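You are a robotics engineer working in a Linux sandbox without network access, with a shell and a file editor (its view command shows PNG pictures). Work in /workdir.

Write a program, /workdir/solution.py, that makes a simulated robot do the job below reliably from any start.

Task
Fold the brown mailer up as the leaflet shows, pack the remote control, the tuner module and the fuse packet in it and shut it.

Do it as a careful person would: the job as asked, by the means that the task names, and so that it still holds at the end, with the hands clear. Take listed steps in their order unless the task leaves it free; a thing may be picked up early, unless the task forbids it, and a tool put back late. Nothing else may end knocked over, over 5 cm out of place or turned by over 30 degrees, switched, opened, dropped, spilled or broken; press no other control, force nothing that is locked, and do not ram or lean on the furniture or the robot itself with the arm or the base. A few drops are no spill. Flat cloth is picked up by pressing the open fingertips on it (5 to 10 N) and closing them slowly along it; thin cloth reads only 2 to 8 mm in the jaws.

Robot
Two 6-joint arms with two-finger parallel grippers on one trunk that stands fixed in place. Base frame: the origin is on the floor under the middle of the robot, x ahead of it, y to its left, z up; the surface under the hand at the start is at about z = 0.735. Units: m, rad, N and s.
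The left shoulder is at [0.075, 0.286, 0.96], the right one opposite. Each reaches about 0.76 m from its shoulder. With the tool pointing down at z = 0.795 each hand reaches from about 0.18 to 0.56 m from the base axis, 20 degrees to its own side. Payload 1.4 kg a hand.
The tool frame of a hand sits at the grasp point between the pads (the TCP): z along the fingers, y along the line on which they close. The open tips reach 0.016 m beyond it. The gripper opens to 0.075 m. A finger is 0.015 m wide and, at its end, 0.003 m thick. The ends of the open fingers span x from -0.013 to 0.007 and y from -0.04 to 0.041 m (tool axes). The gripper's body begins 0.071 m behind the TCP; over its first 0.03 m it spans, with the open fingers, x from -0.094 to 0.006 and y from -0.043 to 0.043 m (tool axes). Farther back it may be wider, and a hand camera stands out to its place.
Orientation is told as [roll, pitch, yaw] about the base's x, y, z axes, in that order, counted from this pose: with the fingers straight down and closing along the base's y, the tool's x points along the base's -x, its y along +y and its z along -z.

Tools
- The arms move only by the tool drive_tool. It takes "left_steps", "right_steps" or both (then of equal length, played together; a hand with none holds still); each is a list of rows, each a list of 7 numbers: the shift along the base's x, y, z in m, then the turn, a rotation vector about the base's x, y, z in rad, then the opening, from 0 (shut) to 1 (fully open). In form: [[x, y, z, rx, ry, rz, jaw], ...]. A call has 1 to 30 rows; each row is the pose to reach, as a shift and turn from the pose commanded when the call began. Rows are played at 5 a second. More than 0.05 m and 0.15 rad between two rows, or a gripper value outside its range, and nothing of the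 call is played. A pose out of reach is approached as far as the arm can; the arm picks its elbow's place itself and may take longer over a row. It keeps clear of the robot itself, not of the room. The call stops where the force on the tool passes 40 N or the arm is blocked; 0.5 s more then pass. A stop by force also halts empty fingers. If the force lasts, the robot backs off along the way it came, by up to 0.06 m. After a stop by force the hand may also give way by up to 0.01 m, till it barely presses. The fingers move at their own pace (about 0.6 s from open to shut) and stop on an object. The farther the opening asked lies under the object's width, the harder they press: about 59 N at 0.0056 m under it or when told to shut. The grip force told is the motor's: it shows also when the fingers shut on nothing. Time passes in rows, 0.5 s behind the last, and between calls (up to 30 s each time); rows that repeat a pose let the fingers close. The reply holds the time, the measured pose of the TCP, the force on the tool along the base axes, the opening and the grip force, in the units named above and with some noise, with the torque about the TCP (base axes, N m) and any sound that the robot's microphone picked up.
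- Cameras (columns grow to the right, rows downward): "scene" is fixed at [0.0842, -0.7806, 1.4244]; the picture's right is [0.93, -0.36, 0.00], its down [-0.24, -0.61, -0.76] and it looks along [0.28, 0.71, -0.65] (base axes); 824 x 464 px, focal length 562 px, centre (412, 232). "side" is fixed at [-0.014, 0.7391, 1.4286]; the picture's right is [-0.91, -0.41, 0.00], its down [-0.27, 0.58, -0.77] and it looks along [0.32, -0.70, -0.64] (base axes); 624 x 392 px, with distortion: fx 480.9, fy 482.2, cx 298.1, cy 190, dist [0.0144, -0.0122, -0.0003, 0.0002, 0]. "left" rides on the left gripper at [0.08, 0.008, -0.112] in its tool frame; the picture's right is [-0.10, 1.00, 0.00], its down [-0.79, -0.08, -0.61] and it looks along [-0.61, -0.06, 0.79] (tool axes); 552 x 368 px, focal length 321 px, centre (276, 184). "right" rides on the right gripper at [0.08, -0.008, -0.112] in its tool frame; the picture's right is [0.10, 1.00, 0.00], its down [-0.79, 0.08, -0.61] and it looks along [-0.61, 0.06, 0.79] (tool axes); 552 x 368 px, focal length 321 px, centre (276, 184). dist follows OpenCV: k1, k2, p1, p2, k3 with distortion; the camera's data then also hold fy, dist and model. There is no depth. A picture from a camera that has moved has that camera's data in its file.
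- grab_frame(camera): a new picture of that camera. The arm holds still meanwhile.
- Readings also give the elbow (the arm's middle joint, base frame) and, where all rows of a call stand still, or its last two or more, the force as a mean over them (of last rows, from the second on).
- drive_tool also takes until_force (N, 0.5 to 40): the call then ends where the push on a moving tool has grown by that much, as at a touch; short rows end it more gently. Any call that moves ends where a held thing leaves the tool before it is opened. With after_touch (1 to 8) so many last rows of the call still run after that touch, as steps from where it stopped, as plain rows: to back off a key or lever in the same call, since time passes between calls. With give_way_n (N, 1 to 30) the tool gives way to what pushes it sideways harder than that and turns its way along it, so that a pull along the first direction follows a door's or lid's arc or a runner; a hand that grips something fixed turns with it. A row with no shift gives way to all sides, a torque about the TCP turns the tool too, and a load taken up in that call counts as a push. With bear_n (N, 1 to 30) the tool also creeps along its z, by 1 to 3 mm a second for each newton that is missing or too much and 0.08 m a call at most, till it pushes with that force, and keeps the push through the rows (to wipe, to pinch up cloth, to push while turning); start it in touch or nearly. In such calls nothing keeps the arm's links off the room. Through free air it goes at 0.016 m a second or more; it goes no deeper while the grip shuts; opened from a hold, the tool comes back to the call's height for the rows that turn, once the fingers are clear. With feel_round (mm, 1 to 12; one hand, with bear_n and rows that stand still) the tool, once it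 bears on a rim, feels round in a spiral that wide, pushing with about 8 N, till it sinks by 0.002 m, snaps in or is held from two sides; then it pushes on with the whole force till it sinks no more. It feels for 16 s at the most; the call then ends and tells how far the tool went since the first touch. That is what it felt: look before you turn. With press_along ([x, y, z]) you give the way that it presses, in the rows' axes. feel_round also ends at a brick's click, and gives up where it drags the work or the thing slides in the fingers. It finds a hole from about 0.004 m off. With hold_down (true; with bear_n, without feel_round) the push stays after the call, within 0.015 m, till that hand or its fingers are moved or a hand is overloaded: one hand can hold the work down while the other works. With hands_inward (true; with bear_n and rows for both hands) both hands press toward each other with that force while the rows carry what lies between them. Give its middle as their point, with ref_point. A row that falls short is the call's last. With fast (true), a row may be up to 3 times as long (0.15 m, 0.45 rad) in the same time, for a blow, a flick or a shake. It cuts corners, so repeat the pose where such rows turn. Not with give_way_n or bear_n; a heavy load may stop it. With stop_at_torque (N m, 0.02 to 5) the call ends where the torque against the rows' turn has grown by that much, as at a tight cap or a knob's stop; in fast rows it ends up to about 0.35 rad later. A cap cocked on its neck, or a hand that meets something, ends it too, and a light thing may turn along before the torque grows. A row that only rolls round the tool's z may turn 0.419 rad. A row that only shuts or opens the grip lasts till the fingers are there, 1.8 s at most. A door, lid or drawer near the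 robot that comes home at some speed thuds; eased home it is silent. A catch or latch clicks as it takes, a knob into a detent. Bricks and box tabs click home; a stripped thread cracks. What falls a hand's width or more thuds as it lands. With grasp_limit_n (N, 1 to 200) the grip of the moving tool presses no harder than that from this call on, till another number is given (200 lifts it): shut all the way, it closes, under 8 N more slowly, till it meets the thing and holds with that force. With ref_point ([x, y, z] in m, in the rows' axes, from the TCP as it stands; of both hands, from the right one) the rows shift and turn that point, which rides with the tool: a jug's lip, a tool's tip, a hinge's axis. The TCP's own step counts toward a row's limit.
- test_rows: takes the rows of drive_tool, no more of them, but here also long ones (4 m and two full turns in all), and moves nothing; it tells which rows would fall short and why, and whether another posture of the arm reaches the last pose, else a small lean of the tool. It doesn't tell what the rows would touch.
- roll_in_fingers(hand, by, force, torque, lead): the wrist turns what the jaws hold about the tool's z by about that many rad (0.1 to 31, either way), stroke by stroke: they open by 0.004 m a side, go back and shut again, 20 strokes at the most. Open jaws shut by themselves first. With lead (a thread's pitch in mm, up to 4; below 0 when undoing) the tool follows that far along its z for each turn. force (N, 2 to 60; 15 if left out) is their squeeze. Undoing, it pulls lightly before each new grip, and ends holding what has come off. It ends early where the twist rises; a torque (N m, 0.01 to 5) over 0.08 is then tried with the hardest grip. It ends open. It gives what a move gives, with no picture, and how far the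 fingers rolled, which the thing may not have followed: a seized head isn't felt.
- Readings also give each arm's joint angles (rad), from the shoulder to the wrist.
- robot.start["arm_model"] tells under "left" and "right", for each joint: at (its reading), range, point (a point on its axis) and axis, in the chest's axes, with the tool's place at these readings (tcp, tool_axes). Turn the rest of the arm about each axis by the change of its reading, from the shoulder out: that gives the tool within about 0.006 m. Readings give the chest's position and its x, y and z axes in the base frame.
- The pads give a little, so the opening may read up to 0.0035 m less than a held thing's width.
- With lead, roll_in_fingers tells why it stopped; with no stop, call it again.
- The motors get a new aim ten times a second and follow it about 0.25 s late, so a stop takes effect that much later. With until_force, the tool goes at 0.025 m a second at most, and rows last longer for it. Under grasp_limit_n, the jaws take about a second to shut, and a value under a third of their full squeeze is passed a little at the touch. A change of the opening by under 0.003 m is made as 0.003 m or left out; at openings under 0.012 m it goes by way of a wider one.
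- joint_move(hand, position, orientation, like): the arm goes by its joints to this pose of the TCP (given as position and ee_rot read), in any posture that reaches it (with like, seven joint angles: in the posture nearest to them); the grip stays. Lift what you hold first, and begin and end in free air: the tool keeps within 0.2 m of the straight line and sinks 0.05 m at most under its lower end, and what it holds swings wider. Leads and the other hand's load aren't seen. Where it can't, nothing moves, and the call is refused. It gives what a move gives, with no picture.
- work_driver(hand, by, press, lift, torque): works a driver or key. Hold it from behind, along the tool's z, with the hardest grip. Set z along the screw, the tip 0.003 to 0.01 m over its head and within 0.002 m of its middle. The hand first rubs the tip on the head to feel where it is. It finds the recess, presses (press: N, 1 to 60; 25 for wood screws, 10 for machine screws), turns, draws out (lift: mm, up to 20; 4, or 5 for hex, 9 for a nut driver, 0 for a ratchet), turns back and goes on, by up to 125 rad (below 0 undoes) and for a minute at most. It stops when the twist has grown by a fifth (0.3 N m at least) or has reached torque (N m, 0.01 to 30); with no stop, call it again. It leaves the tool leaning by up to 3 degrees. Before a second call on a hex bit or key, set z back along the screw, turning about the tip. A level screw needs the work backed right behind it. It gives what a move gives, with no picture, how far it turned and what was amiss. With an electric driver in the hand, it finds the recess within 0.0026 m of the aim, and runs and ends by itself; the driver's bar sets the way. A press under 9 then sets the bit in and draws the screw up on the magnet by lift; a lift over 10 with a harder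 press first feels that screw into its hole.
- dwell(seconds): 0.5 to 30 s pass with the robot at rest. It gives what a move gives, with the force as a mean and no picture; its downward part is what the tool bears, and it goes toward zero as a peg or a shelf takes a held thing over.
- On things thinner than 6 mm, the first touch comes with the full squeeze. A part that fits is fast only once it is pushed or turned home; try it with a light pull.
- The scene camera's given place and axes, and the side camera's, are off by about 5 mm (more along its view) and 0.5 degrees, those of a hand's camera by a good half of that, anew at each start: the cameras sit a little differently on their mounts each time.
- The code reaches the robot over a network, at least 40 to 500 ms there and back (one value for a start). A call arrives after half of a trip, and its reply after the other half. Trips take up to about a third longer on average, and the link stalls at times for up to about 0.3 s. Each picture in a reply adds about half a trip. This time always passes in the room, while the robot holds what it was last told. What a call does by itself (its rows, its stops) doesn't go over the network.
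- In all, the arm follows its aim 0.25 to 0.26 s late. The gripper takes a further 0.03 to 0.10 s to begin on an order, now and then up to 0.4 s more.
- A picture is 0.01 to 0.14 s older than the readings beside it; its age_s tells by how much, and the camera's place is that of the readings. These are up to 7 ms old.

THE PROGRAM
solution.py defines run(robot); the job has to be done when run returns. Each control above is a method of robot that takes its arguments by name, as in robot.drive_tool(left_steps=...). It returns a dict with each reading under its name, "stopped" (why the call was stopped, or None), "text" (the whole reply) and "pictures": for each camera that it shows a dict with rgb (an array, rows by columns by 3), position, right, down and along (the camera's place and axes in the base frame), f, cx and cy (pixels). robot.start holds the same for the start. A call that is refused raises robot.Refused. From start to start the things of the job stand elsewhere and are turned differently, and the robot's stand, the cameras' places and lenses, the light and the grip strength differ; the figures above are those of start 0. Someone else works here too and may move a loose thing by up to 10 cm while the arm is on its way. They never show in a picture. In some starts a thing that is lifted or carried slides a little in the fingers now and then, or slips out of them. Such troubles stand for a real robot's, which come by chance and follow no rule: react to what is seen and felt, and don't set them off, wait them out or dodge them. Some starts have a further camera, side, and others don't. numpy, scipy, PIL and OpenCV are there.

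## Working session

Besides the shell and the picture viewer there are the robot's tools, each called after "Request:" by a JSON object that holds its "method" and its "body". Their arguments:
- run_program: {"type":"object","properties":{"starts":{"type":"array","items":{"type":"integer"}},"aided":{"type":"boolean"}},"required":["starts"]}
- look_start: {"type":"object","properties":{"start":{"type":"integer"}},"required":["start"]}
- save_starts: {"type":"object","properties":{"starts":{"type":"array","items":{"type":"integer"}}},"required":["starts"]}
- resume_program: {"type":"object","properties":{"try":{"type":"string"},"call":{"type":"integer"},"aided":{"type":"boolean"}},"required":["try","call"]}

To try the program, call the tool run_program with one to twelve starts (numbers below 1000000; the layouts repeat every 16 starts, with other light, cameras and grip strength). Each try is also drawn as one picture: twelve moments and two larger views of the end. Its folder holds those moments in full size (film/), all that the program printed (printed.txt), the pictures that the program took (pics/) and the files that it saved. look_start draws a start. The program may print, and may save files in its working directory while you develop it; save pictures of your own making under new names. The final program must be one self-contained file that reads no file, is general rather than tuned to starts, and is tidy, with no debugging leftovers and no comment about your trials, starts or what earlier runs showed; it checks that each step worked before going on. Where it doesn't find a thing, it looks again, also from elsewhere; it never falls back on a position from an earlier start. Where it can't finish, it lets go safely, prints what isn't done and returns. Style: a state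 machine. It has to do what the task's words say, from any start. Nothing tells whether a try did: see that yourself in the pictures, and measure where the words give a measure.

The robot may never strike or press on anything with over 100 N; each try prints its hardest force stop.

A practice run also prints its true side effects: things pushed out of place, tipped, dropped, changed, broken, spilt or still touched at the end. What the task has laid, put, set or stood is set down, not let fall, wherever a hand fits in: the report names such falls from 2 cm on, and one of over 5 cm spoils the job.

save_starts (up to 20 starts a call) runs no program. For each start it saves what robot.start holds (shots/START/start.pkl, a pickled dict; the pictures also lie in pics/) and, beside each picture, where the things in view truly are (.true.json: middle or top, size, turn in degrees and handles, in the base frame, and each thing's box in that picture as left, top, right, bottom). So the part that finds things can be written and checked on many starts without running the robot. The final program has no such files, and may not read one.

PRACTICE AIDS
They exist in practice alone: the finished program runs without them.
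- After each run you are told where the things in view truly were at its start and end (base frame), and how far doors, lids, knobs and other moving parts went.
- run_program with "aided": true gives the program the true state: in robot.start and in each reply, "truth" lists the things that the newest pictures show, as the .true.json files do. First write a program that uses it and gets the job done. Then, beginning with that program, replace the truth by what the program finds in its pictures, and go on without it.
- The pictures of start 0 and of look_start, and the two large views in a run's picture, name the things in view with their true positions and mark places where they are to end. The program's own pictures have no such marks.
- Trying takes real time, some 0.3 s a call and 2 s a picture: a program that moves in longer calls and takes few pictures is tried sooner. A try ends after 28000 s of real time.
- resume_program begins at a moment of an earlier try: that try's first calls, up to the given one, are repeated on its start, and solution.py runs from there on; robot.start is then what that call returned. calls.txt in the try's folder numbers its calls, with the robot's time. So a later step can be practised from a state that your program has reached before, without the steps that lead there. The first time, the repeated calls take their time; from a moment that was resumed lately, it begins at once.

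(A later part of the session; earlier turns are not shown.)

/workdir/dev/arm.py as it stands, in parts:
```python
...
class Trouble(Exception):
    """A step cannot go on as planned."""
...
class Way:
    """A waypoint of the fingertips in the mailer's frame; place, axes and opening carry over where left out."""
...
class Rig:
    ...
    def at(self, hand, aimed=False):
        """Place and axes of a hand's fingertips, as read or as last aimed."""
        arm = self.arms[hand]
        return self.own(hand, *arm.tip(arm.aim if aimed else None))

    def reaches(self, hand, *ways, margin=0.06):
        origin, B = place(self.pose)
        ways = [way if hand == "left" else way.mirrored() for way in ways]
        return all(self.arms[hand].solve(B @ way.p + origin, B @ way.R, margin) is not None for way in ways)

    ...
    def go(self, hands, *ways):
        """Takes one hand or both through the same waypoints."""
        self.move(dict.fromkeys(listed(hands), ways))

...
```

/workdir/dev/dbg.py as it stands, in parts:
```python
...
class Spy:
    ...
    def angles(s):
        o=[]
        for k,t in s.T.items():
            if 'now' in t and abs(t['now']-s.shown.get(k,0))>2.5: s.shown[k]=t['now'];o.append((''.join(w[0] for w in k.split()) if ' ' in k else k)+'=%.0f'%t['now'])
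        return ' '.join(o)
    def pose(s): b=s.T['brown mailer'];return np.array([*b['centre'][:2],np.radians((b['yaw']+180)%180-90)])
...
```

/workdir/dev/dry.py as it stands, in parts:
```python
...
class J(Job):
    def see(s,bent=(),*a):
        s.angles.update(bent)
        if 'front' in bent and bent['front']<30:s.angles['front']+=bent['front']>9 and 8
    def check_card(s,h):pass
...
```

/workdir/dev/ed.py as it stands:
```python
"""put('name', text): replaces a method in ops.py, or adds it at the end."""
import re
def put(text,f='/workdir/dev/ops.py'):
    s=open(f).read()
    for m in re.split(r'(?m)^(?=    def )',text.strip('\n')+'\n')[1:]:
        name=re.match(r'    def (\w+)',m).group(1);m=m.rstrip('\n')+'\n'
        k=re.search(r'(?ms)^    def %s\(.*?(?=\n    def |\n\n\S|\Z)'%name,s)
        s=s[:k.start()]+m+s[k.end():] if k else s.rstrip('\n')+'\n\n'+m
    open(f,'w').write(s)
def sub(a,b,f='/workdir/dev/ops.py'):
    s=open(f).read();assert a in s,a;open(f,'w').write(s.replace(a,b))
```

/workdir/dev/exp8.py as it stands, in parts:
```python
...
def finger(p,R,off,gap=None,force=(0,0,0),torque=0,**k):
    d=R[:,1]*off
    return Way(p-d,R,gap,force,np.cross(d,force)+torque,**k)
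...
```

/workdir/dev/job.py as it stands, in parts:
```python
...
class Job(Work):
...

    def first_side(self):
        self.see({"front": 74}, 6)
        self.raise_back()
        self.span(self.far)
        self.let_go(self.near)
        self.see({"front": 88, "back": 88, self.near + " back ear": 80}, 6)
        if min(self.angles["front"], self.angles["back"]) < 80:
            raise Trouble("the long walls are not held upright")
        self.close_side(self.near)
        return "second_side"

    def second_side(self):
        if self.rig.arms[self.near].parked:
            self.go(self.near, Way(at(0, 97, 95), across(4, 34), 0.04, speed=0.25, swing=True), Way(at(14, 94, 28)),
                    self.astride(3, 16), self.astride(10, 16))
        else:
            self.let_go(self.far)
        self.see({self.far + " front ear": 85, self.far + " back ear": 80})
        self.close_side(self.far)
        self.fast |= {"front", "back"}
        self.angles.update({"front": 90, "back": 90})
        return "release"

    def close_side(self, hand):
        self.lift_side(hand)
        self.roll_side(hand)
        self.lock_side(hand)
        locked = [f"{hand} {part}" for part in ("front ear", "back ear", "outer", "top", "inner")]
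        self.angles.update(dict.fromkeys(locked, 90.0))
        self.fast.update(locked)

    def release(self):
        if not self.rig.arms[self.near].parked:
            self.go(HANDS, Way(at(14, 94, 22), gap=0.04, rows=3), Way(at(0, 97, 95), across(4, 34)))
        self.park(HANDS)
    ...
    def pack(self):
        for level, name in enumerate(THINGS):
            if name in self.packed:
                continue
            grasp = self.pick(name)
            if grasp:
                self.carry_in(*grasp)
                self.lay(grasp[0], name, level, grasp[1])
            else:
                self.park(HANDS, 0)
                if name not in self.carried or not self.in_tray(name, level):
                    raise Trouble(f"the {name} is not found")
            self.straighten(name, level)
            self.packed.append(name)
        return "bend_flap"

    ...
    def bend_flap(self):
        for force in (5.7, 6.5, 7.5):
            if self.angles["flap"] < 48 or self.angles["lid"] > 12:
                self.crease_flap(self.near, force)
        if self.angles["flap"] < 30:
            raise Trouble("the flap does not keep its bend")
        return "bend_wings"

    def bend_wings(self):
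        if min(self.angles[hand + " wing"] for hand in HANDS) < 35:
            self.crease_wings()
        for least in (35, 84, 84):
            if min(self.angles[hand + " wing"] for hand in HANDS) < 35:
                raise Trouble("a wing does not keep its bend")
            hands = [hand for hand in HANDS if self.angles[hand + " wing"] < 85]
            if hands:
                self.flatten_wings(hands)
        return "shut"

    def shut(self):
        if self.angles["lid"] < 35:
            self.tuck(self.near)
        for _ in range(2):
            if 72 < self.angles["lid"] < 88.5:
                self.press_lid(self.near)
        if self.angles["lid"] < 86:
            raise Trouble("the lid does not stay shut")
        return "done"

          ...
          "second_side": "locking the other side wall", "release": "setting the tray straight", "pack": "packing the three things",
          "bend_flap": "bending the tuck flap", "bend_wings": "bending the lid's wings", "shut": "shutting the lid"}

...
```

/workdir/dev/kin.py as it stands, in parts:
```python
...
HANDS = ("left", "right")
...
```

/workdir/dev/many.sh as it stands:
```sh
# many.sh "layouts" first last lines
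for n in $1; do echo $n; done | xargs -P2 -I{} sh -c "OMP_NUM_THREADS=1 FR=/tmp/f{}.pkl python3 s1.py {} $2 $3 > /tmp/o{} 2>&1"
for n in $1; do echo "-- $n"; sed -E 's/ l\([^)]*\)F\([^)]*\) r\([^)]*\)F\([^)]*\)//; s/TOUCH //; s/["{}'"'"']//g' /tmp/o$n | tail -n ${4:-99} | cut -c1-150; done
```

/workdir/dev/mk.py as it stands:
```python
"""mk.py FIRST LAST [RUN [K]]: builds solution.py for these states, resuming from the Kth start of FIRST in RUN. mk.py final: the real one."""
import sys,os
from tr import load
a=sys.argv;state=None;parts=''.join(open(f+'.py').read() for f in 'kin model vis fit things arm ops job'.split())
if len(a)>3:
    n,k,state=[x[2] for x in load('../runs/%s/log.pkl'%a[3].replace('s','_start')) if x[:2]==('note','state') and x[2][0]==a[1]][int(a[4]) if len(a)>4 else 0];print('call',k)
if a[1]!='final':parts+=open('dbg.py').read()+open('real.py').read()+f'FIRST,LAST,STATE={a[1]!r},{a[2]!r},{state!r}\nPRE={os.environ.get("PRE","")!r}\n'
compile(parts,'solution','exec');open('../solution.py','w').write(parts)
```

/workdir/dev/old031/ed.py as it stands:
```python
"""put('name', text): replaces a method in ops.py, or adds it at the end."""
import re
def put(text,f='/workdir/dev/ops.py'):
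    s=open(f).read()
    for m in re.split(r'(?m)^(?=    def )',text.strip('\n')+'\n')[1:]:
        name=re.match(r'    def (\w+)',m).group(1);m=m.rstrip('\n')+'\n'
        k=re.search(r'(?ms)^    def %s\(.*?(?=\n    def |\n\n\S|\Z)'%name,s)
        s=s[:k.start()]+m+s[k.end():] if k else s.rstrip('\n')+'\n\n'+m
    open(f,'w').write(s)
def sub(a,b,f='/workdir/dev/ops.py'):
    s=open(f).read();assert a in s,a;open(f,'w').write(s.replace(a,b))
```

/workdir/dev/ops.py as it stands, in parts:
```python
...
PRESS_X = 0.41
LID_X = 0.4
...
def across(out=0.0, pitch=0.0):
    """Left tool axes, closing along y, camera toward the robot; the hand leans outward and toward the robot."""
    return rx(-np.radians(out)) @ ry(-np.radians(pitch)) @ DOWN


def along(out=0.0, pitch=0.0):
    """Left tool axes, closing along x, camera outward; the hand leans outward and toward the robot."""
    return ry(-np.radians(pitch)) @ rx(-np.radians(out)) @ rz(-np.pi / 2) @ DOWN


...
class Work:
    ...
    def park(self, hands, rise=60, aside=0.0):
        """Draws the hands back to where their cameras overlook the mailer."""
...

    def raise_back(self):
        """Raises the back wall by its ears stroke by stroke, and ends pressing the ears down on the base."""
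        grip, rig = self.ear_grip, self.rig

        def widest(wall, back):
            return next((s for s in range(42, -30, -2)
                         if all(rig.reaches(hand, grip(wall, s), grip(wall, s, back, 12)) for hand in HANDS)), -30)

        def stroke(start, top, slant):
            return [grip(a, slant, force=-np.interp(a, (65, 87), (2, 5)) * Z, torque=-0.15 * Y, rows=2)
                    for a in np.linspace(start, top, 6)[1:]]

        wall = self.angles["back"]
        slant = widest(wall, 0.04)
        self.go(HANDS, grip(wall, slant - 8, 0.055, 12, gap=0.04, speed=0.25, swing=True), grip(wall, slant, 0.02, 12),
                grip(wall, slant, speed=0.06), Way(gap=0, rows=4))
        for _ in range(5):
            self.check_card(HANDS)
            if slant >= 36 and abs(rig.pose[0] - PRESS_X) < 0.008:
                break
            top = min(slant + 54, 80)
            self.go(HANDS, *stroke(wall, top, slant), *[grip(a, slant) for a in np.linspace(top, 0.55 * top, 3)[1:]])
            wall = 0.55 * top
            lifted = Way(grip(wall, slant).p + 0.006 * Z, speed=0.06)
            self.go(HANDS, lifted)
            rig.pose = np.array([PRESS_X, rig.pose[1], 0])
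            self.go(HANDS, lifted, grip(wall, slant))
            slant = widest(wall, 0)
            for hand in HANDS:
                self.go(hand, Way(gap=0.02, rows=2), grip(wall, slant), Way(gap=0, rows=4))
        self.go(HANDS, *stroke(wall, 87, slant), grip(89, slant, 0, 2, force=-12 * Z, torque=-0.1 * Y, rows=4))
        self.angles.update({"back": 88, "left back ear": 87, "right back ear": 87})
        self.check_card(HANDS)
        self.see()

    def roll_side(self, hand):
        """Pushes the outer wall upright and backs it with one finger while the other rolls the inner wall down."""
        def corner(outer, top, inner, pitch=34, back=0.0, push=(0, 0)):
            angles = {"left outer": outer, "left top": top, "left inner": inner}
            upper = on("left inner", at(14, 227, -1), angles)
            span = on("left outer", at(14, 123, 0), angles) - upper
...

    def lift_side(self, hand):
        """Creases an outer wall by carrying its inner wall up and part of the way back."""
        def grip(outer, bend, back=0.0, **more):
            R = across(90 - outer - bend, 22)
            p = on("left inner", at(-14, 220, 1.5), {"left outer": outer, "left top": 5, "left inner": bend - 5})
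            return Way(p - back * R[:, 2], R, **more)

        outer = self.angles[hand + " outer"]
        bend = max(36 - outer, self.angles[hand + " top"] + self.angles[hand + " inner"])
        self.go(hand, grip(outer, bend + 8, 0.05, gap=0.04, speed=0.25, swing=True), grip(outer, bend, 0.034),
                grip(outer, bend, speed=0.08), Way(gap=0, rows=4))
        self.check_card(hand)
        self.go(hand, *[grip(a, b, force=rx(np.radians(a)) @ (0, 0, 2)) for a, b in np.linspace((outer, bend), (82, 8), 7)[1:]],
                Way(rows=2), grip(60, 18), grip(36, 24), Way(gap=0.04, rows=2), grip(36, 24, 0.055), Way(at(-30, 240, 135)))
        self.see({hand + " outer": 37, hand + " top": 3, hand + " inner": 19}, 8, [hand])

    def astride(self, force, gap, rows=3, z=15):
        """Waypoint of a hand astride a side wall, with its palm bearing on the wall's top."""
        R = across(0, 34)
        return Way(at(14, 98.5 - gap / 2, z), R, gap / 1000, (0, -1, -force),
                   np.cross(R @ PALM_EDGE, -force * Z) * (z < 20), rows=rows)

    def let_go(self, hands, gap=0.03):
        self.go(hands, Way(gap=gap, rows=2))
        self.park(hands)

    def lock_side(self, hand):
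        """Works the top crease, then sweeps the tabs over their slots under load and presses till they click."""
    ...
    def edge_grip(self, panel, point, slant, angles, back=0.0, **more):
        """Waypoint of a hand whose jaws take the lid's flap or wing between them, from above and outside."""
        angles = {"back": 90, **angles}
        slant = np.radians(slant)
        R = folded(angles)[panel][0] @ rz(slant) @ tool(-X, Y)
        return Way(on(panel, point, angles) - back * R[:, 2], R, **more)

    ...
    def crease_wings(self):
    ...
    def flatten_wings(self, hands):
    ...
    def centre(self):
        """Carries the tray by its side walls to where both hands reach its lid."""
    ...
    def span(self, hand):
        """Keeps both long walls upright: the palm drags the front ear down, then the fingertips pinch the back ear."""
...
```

```bash
cd /workdir/dev; python3 - <<'EOF'
from ed import *
put('''
    def raise_back(self):
        """Raises the back wall by its ears stroke by stroke, and ends pressing the ears down on the base."""
        grip, rig = self.ear_grip, self.rig

        def widest(wall, back=0.0):
            return next((s for s in range(42, -30, -2)
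                         if all(rig.reaches(hand, grip(wall, s), grip(wall, s, back, 12)) for hand in HANDS)), -30)

        def stroke(start, top, slant, out=20):
            return [grip(a, slant, 0, np.interp(a, (56, 76), (20, out)), force=-np.interp(a, (65, 87), (2, 5)) * Z,
                         torque=-0.15 * Y, rows=2) for a in np.linspace(start, top, 6)[1:]]

        wall, y = self.angles["back"], rig.pose[1]
        goal = np.array([PRESS_X, y - np.clip(y, -0.04, 0.04) * (wall < 15), 0])
        slant = widest(wall, 0.04)
        self.go(HANDS, grip(wall, slant - 8, 0.055, 12, gap=0.04, speed=0.25, swing=True), grip(wall, slant, 0.02, 12),
                grip(wall, slant, speed=0.06), Way(gap=0, rows=4))
        for _ in range(3):
            self.check_card(HANDS)
            if slant >= 40 and abs(rig.pose[0] - PRESS_X) < 0.012:
                break
            top = min(slant + 54, 80)
            rest = 0.55 * top
            self.go(HANDS, *stroke(wall, top, slant), *[grip(a, slant) for a in np.linspace(top, rest, 3)[1:]])
            if rig.pose is not goal:
                lifted = Way(grip(rest, slant).p + 0.006 * Z, speed=0.06)
                self.go(HANDS, lifted)
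                rig.pose = goal
                self.go(HANDS, lifted, grip(rest, slant))
            wall = next((a for a in np.linspace(rest, top - 14, 4) if widest(a - 3) >= 42), rest)
            bear = {"force": -2 * Z * (wall > rest), "torque": -0.005 * (wall - rest) * Y}
            self.go(HANDS, grip((rest + wall) / 2, slant, **bear), grip(wall, slant, **bear))
            slant = widest(wall - 3)
            for hand in HANDS:
                self.go(hand, Way(gap=0.02, rows=3), grip(wall, slant), Way(gap=0, rows=4), Way(**bear))
        self.go(HANDS, *stroke(wall, 87, slant, 3), grip(89, slant, 0, 2, force=-10 * Z, torque=-0.1 * Y, rows=4))
        self.angles.update({"back": 88, "left back ear": 87, "right back ear": 87})
        self.check_card(HANDS)
        self.see()

    def crease_flap(self, hand, force):
        """Turns the flap over in the jaws as far as the wrist goes, then opens them and pushes on with the upper finger."""
        def grip(flap, back=0.0, lid=0.0, **more):
            return self.edge_grip("flap", at(286, 35, 1.5), 50, {"flap": flap, "lid": lid}, back, **more)

        def push(flap, gap, share=1.0, rows=2):
            R, load = grip(72).R, share * force * (np.interp(flap, (74, 100), (0.08, 0.3)) * X - Z)
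            upper = R[:, 1] * np.sign(R[2, 1]) * (gap - 3) / 2000
            return Way(grip(flap).p - upper, R, gap / 1000, load, speed=0.06, rows=rows)

        lid, flap = self.angles["lid"], min(self.angles["flap"], 74 - self.angles["lid"])
        self.go(hand, Way(at(-10, 200, 250), speed=0.25), grip(flap, 0.065, lid, gap=0.06, speed=0.25, swing=True),
                grip(flap, 0, lid), Way(gap=0, rows=4))
        self.check_card(hand)
        self.go(hand, *[grip(a, 0, b, force=(0.5, 0, -4.5), torque=-0.16 * Y) for a, b in np.linspace((flap, lid), (74, 0), 8)])
        self.go(hand, push(74, 14), push(85, 24), push(98, 32), push(110, 36), push(110, 36, rows=3))
        self.go(hand, push(90, 32, 0.4), push(74, 30, 0), grip(58), grip(58, 0.06), Way(at(-40, 190, 230), speed=0.25))
        self.park(hand, 0)
        self.see({"lid": 0, "flap": 55})
''')
sub('''    def lift_side(self, hand):''','''    def spread_ears(self, hand):
        """Pushes ears that lean into the tray back out to the side wall's crease."""
        ears = (hand + " front ear", hand + " back ear")
        for _ in range(3):
            if max(self.angles[ear] for ear in ears) < 100:
                return
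            self.go(hand, Way(at(-10, 150, 120), along(8, 12), 0.05, speed=0.25, swing=True), Way(at(-10, 40, 100)),
                    Way(at(-6, 40, 34)), Way(at(-6, 91, 34), force=1.5 * Y, speed=0.05), Way(force=1.5 * Y, rows=2),
                    Way(at(-6, 70, 34)), Way(at(-10, 70, 100)))
            self.park(hand, 0)
            self.see(dict.fromkeys(ears, 86), 15)
        raise Trouble("an ear keeps leaning into the tray")

    def lift_side(self, hand):''')
put('''
    def first_side(self):
        self.see({"front": 74, "left front ear": 88, "right front ear": 88}, 12)
        for hand in HANDS:
            self.spread_ears(hand)
        self.raise_back()
        self.span(self.far)
        self.let_go(self.near)
        self.see({"front": 88, "back": 88, self.near + " back ear": 80, self.near + " front ear": 88}, 12)
        if min(self.angles["front"], self.angles["back"]) < 80:
            raise Trouble("the long walls are not held upright")
        self.close_side(self.near)
        return "second_side"

    def close_side(self, hand):
        self.spread_ears(hand)
        self.lift_side(hand)
        self.roll_side(hand)
        self.lock_side(hand)
        locked = [f"{hand} {part}" for part in ("front ear", "back ear", "outer", "top", "inner")]
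        self.angles.update(dict.fromkeys(locked, 90.0))
        self.fast.update(locked)

    def release(self):
        """Presses both side walls fully home, lets go and sets the tray where both hands reach its lid."""
        if not self.rig.arms[self.near].parked:
            self.go(HANDS, self.astride(26, 16, 5), self.astride(26, 16, 4), self.astride(3, 16),
                    Way(at(14, 94, 22), gap=0.04, rows=3), Way(at(0, 97, 95), across(4, 34)))
        self.park(HANDS)
        self.see()
        if np.hypot(self.rig.pose[0] - LID_X, self.rig.pose[1] / 2.4) > 0.015 or abs(self.rig.pose[2]) > 0.1:
            self.centre()
        return "pack"
''','job.py')
sub("for force in (5.7, 6.5, 7.5):","for force in (5.5, 6, 6):","job.py")
EOF
python3 dry.py 6 1 | grep -v "'pry'\|crease_wings', 'limit"; export PRE="
_r=J.let_go
def lg(s,h,gap=.03):
    _r(s,h,gap)
    if gap==.03 and not s.fast:sim.setbox({h+' front ear':119},{h+' front ear':104})
J.let_go=lg"; sh many.sh "8 1" first_side release 30
```

```text
('carry_in', 'limit J4') {6: 1}
('crease_flap', 'limit J4') {2: 1, 4: 1, 6: 1, 10: 1, 12: 1}
('front_ear', 'body') {4: 1, 6: 1}
('lock_side', 'arms') {3: 1, 4: 2, 6: 1, 8: 4}
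('overfold_front', 'body') {0: 1, 4: 1, 6: 2}
('release', 'arms') {8: 2}
('roll_side', 'arms') {3: 1, 6: 1, 8: 1}
('tuck', 'limit J4') {6: 1}
-- 8
214 first_side (359,6,-0) -0 
240 raise_back (406,-2,-0) 0 back=88 lbe=87 rbe=88
251 first_side (403,-0,0) 2 front=91 lbe=94 rbe=91
263 lift_side (404,-0,0) 2 lfe=104 lo=37 li=12
283 !  sound: a click
289 second_side (404,-0,-0) 2 lfe=91 lbe=90 lo=90 lt=91 li=90 rbe=94
300 lift_side (405,-1,-0) 2 front=88 ro=38 ri=9
314 !  sound: a click
329 release (404,-0,-0) 2 rbe=91 ro=90 rt=90 ri=90
-- 1
198 first_side (392,-103,-0) 0 
235 raise_back (406,-62,-0) -0 back=88 lbe=88 rbe=88
247 first_side (406,-62,-0) -0 front=91 lfe=89 rbe=93
259 lift_side (406,-62,-0) -0 rfe=104 ro=37 ri=12
273 !  sound: a click
284 second_side (406,-62,-0) -0 lfe=93 lbe=95 rfe=90 rbe=90 ro=90 rt=91 ri=90
296 lift_side (406,-62,-0) -0 lo=38 li=10
316 !  sound: a click
325 release (407,-62,-0) -1 front=88 lfe=90 lbe=91 lo=90 lt=90 li=90
339 centre (398,-20,-0) 0 
```

```bash
cd /workdir/dev; python3 - <<'EOF'
from ed import *
put('''
    def release(self):
        """Presses the first side wall fully home, lets go and sets the tray where both hands reach its lid."""
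        if not self.rig.arms[self.near].parked:
            self.go(self.near, self.astride(28, 16, 5), self.astride(28, 16, 4), self.astride(3, 16))
            self.go(HANDS, Way(at(14, 94, 22), gap=0.04, rows=3), Way(at(0, 97, 95), across(4, 34)))
        self.park(HANDS)
        self.see()
        if np.hypot(self.rig.pose[0] - LID_X, self.rig.pose[1] / 2.4) > 0.015 or abs(self.rig.pose[2]) > 0.1:
            self.centre()
        return "pack"
''','job.py')
EOF
export PRE="
_r=J.let_go
def lg(s,h,gap=.03):
    _r(s,h,gap)
    if gap==.03:sim.setbox({h+' front ear':119},{h+' front ear':112});g.robot.dwell(seconds=.1)
J.let_go=lg"; sh many.sh "8 1" first_side second_side 30 | cut -c1-100; PRE="globals().update(FIRST='bend_flap',LAST='bend_flap',TRIES=1,MOST_ROWS=5)" python3 mk.py shut shut 033s41
```

```text
-- 8
214 first_side (359,6,-0) -0 
240 raise_back (406,-2,-0) 0 back=88 lbe=87 rbe=88
251 first_side (403,-0,0) 2 front=91 lfe=114 lbe=94 rbe=91
257 !  left link3/right link3, right link3/left palm, arms: (-4, 11)
260 spread_ears (403,-0,1) 2 lfe=105
266 !  left link3/right link3, right link3/left palm, arms: (-4, 11)
268 spread_ears (403,0,1) 2 lfe=102
274 !  left link3/right link3, right link3/left palm, arms: (-4, 11)
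277 spread_ears (403,0,2) 2 
TROUBLE [spread_ears:275]
raising the back wall and locking one side wall: an ear keeps leaning into the tray
END first_side
-- 1
198 first_side (392,-103,-0) 0 
235 raise_back (406,-62,-0) -0 back=88 lbe=88 rbe=88
247 first_side (406,-62,-0) -0 front=91 lfe=89 rfe=114 rbe=93
253 !  left link3/right link3, arms: (-7, 12), left link3/right palm
256 spread_ears (405,-62,1) -0 rfe=104
262 !  left link3/right link3, arms: (-7, 12), left link3/right palm
264 spread_ears (405,-63,1) -1 rfe=101
270 !  left link3/right link3, arms: (-7, 12), left link3/right palm
273 spread_ears (404,-63,1) -1 
TROUBLE [spread_ears:275]
raising the back wall and locking one side wall: an ear keeps leaning into the tray
END first_side
call 320
```

```bash
cd /workdir/dev; python3 - <<'EOF'
from ed import *
put('''
    def spread_ears(self, hand):
        """Pushes ears that lean into the tray back out to the side wall's crease."""
        ears = (hand + " front ear", hand + " back ear")
        for y in (88, 96, 102, None):
            if max(self.angles[ear] for ear in ears) < 100:
                return
            if y is None:
                raise Trouble("an ear keeps leaning into the tray")
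            self.go(hand, Way(at(-10, 150, 120), along(24, 10), 0.05, speed=0.25, swing=True), Way(at(-8, 46, 95)),
                    Way(at(-6, 44, 42)), Way(at(-6, y, 42), force=1.5 * Y, speed=0.05), Way(force=1.5 * Y, rows=2),
                    Way(at(-6, 64, 42)), Way(at(-8, 76, 100)))
            self.park(hand, 0)
            self.see(dict.fromkeys(ears, 84), 15)
''')
EOF
export PRE="
_r=J.let_go
def lg(s,h,gap=.03):
    _r(s,h,gap)
    if gap==.03:sim.setbox({h+' front ear':119},{h+' front ear':112});g.robot.dwell(seconds=.1)
J.let_go=lg"; sh many.sh "8 1" first_side second_side 30 | cut -c1-100
```

```text
-- 8
214 first_side (359,6,-0) -0 
240 raise_back (406,-2,-0) 0 back=88 lbe=87 rbe=88
252 first_side (403,-0,0) 2 front=91 lfe=114 lbe=94 rbe=91
260 spread_ears (404,-0,0) 2 lfe=101
269 spread_ears (404,-0,-0) 2 
280 lift_side (404,-0,0) 2 lo=37 li=12
300 !  sound: a click
306 second_side (404,-0,-0) 2 lfe=91 lbe=90 lo=90 lt=91 li=90 rfe=114 rbe=94
312 !  arms: (4, 11)
315 spread_ears (404,-0,-0) 2 rfe=49
326 lift_side (404,-4,3) 2 front=88 ri=37
TROUBLE [lock_side:315]
locking the other side wall: the tabs do not click home
END second_side
-- 1
198 first_side (392,-103,-0) 0 
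235 raise_back (406,-62,-0) -0 back=88 lbe=88 rbe=88
248 first_side (406,-62,-0) -0 front=91 lfe=89 rfe=114 rbe=93
256 spread_ears (406,-62,-0) -0 rfe=99
268 lift_side (405,-62,-0) -0 ro=37 ri=12
282 !  sound: a click
293 second_side (405,-62,-0) -1 lfe=114 lbe=95 rfe=90 rbe=90 ro=90 rt=91 ri=90
302 spread_ears (405,-62,-0) -1 lfe=50
313 lift_side (404,-58,5) -0 front=88 li=38
TROUBLE [lock_side:315]
locking the other side wall: the tabs do not click home
END second_side
```

Request:
{"method": "resume_program", "body": {"try": "033_start41", "call": 320, "aided": true}}

```text
start 41: the program ran to its end; ended at 583 s after 20 calls; force stops 0; side effects: none; picture: runs/037_start41/film.png
truly, at the start (base frame, m): brown mailer middle [0.417, -0.02, 0.747], turned -90.0 degrees; remote control middle [0.446, 0.368, 0.754], turned -163.0 degrees; brown mailer inside top [0.421, -0.02, 0.749], turned -90.0 degrees; tuner module middle [0.62, -0.247, 0.754], turned -112.0 degrees; fuse packet middle [0.543, -0.434, 0.754], turned 12.0 degrees; brown mailer left front ear middle [0.326, 0.1, 0.747], turned to -0.0 degrees (shut 90.0, open 0.0); brown mailer right front ear middle [0.326, -0.14, 0.747], turned to -0.0 degrees (shut 90.0, open 0.0); brown mailer right inner wall middle [0.417, -0.231, 0.747], turned to -0.0 degrees (shut 90.0, open 0.0); brown mailer right wall top middle [0.417, -0.193, 0.747], turned to -0.0 degrees (shut 90.0, open 0.0); brown mailer front wall middle [0.325, -0.02, 0.747], turned to 0.0 degrees (shut 90.0, open 0.0); brown mailer right outer wall middle [0.417, -0.154, 0.747], turned to 0.0 degrees (shut 90.0, open 0.0); brown mailer left outer wall middle [0.417, 0.114, 0.747], turned to 0.0 degrees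 (shut 90.0, open 0.0); brown mailer left wall top middle [0.417, 0.153, 0.747], turned to -0.0 degrees (shut 90.0, open 0.0); brown mailer right back ear middle [0.508, -0.14, 0.747], turned to 0.0 degrees (shut 90.0, open 0.0); brown mailer left inner wall middle [0.417, 0.191, 0.747], turned to -0.0 degrees (shut 90.0, open 0.0); brown mailer left back ear middle [0.508, 0.1, 0.747], turned to 0.0 degrees (shut 90.0, open 0.0)
truly, at the end (base frame, m): brown mailer middle [0.401, -0.024, 0.747], turned -91.0 degrees; remote control middle [0.408, -0.021, 0.757], turned 178.0 degrees; tuner module middle [0.402, -0.022, 0.773], turned -1.0 degrees; fuse packet middle [0.41, -0.028, 0.789], turned 178.0 degrees; brown mailer right lid wing middle [0.431, -0.111, 0.873], turned to 89.9 degrees (shut 90.0, open 0.0); brown mailer left lid wing middle [0.433, 0.062, 0.873], turned to 90.9 degrees (shut 90.0, open 0.0); brown mailer right wall top middle [0.399, -0.119, 0.819], turned to 88.8 degrees (shut 90.0, open 0.0); brown mailer left wall top middle [0.402, 0.071, 0.819], turned to 89.4 degrees (shut 90.0, open 0.0); brown mailer right outer wall middle [0.399, -0.122, 0.783], turned to 89.6 degrees (shut 90.0, open 0.0); brown mailer left outer wall middle [0.402, 0.075, 0.783], turned to 89.6 degrees (shut 90.0, open 0.0); brown mailer right inner wall middle [0.399, -0.115, 0.784], turned to 90.6 degrees (shut 90.0, open 0.0); brown mailer left inner wall middle [0.402, 0.068, 0.784], turned to 90.0 degrees (shut 90.0, open 0.0); brown mailer right back ear middle [0.431, -0.119, 0.782], turned to 89.5 degrees (shut 90.0, open 0.0); brown mailer tuck flap middle [0.43, -0.024, 0.941], turned to 66.3 degrees (shut 90.0, open 0.0); brown mailer lid middle [0.458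, -0.025, 0.873], turned to 0.1 degrees (shut 90.0, open 0.0); brown mailer front wall middle [0.344, -0.023, 0.783], turned to 89.5 degrees (shut 90.0, open 0.0)
truly, parts that move: brown mailer left front ear turns from 90 (shut) to 0 (open) degrees: -0 at the start, -0 to -0 on the way, -0 at the end; brown mailer right front ear turns from 90 (shut) to 0 (open) degrees: -0 at the start, -0 to -0 on the way, -0 at the end; brown mailer right inner wall turns from 90 (shut) to 0 (open) degrees: -0 at the start, -0 to 90.6 on the way, 90.6 at the end; brown mailer right wall top turns from 90 (shut) to 0 (open) degrees: -0 at the start, -0 to 88.9 on the way, 88.8 at the end; brown mailer front wall turns from 90 (shut) to 0 (open) degrees: 0 at the start, 0 to 89.5 on the way, 89.5 at the end; brown mailer right outer wall turns from 90 (shut) to 0 (open) degrees: 0 at the start, 0 to 89.6 on the way, 89.6 at the end; brown mailer left outer wall turns from 90 (shut) to 0 (open) degrees: 0 at the start, 0 to 89.6 on the way, 89.6 at the end; brown mailer left wall top turns from 90 (shut) to 0 (open) degrees: -0 at the start, -0 to 89.5 on the way, 89.4 at the end
```

```bash
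cd /workdir/dev; cat ../runs/037_start41/log.txt; python3 tips.py 037s41 0 1000 lid flap
```

```text
557 == bend_flap 320
583 crease_flap (402,-22,-1) flap=66
583 END stop
559 r (12,-154,248) p24 o43 g69 F2,-1,1 lid=-1 flap=33 
561 r (21,-53,228) p34 o55 g60 F-2,-2,-1 lid=-1 flap=33 
563 r (29,-35,221) p34 o55 g2 F-1,-2,0 lid=1 flap=33 
563 r (30,-35,221) p34 o55 g2 F-1,-2,-1 lid=1 flap=33 
565 r (19,-37,211) p52 o62 g2 F1,1,2 lid=0 flap=52 
567 r (9,-36,194) p74 o77 g2 F-0,-3,4 lid=1 flap=74 
568 r (4,-36,169) p73 o76 g28 F-1,-0,6 lid=5 flap=84 
570 r (6,-38,144) p71 o75 g36 F-3,-0,5 lid=3 flap=121 
571 r (6,-38,144) p71 o75 g36 F-2,0,5 lid=3 flap=121 
572 r (10,-35,184) p67 o72 g29 F-1,0,-0 lid=-1 flap=75 
574 r (-19,-81,223) p57 o65 g29 F1,2,0 lid=0 flap=66 
576 r (-40,-192,232) p58 o66 g29 F1,1,-2 lid=0 flap=66 
578 r (-41,-199,213) p51 o59 g36 F-2,0,-1 lid=0 flap=66 
580 r (-53,-224,185) p25 o41 g64 F-3,-0,-1 lid=0 flap=66 
581 r (-57,-234,185) p16 o36 g75 F-2,-0,-1 lid=0 flap=66 
```

```bash
cd /workdir/dev; cat tl.py | head -20; export PRE="
_r=J.let_go
def lg(s,h,gap=.03):
    _r(s,h,gap)
    if gap==.03:sim.setbox({h+' front ear':119},{h+' front ear':112});g.robot.dwell(seconds=.1);g.robot.verbose=1;globals().update(MOST_ROWS=3)
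J.let_go=lg"; sh many.sh "8" second_side second_side 300 | head -18 | cut -c1-100
```

```text
from sur import *
s=Sim(8);a=sys.argv;last={};t=-9
for q,tag in pickle.load(open('/tmp/frames.pkl','rb')):
    T=float(tag.split()[0])
    if float(a[1])<=T<=float(a[2]) and T>=t+float(a[3])-.01:
        t=T;o=[];B=Rot.from_quat([*q[4:7],q[3]])
        for n,x in zip(s.cn,np.degrees(q[s.cq])):
            if abs(x-last.get(n,0))>2:last[n]=x;o.append((''.join(w[0] for w in n.split()) if ' ' in n else n)+'=%.0f'%x)
        for h in HANDS:
            p,R=fk(h,q[s.qa[h]:s.qa[h]+6]);p=B.inv().apply(p+.015*R[:,2]-q[:3])*1e3;g=q[s.qa[h]+6]*2e3
            if np.abs(np.append(p,g)-last.get(h,0)).max()>1.5:last[h]=np.append(p,g);o.append(h[0].upper()+'(%.0f,%.0f,%.0f|%.0f)'%(*p,g))
        print(t,'%.0f,%.0f,%.0f'%tuple(q[:3]*1e3-[0,0,746]),'%.0f,%.0f,%.0f'%tuple(B.as_euler('xyz',degrees=True)),*o)
-- 8
307 second_side (404,-0,-0) 2 rfe=114 rbe=94
308      l(-0,1,11)16 r(0,0,0)63
309      l(-0,1,11)16 r(0,0,0)50
311      l(0,1,11)16 r(0,0,0)50
312      l(0,1,10)16 r(0,0,0)50
312 !  arms: (4, 2)
313     rfe=100 l(0,1,10)16 r(-0,0,0)50
313 !  arms: (11, 1)
315     rfe=29 rbe=72 l(0,1,10)16 r(-0,1,1)50
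316     rfe=47 rbe=94 l(0,1,10)16 r(0,0,0)50
317      l(0,1,10)16 r(0,0,0)50
318      l(0,1,10)16 r(0,0,0)50
320      l(0,1,10)16 r(0,0,0)50
321      l(0,1,10)16 r(0,0,0)63
323      l(0,1,10)16 r(0,0,0)75
323 spread_ears (404,-0,-0) 2 
324      l(0,1,10)16 r(0,0,0)69
```

```bash
cd /workdir/dev; python3 - <<'EOF'
from ed import *
put('''
    def spread_ears(self, hand):
        """Pushes ears that lean into the tray back out to the side wall's crease."""
        ears = (hand + " front ear", hand + " back ear")
        for y in (83, 90, 97, None):
            if max(self.angles[ear] for ear in ears) < 100:
                return
            if y is None:
                raise Trouble("an ear keeps leaning into the tray")
            self.go(hand, Way(at(-8, 150, 120), along(28, 6), 0.03, speed=0.25, swing=True), Way(at(-5, 70, 90)),
                    Way(at(-1, 48, 42)), Way(at(-1, y, 42), force=Y, speed=0.05), Way(force=Y, rows=2),
                    Way(at(-1, 62, 42)), Way(at(-5, 80, 100)))
            self.park(hand, 0)
            self.see(dict.fromkeys(ears, 84), 15)
''')
put('''
    def bend_wings(self):
        if min(self.angles[hand + " wing"] for hand in HANDS) < 35:
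            self.crease_wings()
        for _ in range(3):
            if min(self.angles[hand + " wing"] for hand in HANDS) < 35:
                raise Trouble("a wing does not keep its bend")
            hands = [hand for hand in HANDS if self.angles[hand + " wing"] < 85]
            if hands:
                self.flatten_wings(hands)
        return "bend_flap"

    def bend_flap(self):
        for force in (5.5, 6, 6.5):
            if self.angles["flap"] < 48 or self.angles["lid"] > 12:
                self.crease_flap(self.near, force)
        if self.angles["flap"] < 30:
            raise Trouble("the flap does not keep its bend")
        return "shut"
''','job.py')
sub('''            self.packed.append(name)
        return "bend_flap"''','''            self.packed.append(name)
        return "bend_wings"''','job.py')
sub('''"bend_flap": "bending the tuck flap", "bend_wings": "bending the lid's wings", ''','''"bend_wings": "bending the lid's wings", "bend_flap": "bending the tuck flap", ''','job.py')
EOF
export PRE="
_r=J.let_go
def lg(s,h,gap=.03):
    _r(s,h,gap)
    if gap==.03:sim.setbox({h+' front ear':119},{h+' front ear':112});g.robot.dwell(seconds=.1)
J.let_go=lg"; sh many.sh "8 1" first_side second_side 30 | cut -c1-100
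```

```text
-- 8
214 first_side (359,6,-0) -0 
240 raise_back (406,-2,-0) 0 back=88 lbe=87 rbe=88
252 first_side (403,-0,0) 2 front=91 lfe=114 lbe=94 rbe=91
257 !  left link3/flap
259 spread_ears (404,-0,0) 2 lfe=100
265 !  left link3/flap
268 spread_ears (404,-0,-0) 2 lfe=97
279 lift_side (404,-0,0) 2 lo=37 li=12
299 !  sound: a click
306 second_side (404,-0,-0) 2 lfe=91 lbe=90 lo=90 lt=91 li=90 rfe=114 rbe=94
311 !  right link3/flap
313 spread_ears (404,-0,-0) 2 front=88 rfe=98
325 lift_side (404,-1,-0) 2 ro=38 ri=9
339 !  sound: a click
-- 1
198 first_side (392,-103,-0) 0 
235 raise_back (406,-62,-0) -0 back=88 lbe=88 rbe=88
248 first_side (406,-62,-0) -0 front=91 lfe=89 rfe=114 rbe=93
253 !  right link3/flap
255 spread_ears (406,-62,-0) -0 rfe=98
267 lift_side (406,-62,-0) -0 ro=37 ri=12
281 !  sound: a click
293 second_side (405,-62,-0) -1 lfe=114 lbe=95 rfe=90 rbe=90 ro=90 rt=91 ri=90
298 !  left link3/flap
301 spread_ears (405,-62,-0) -1 lfe=96
312 lift_side (405,-62,-0) -1 lo=38 li=10
332 !  sound: a click
```

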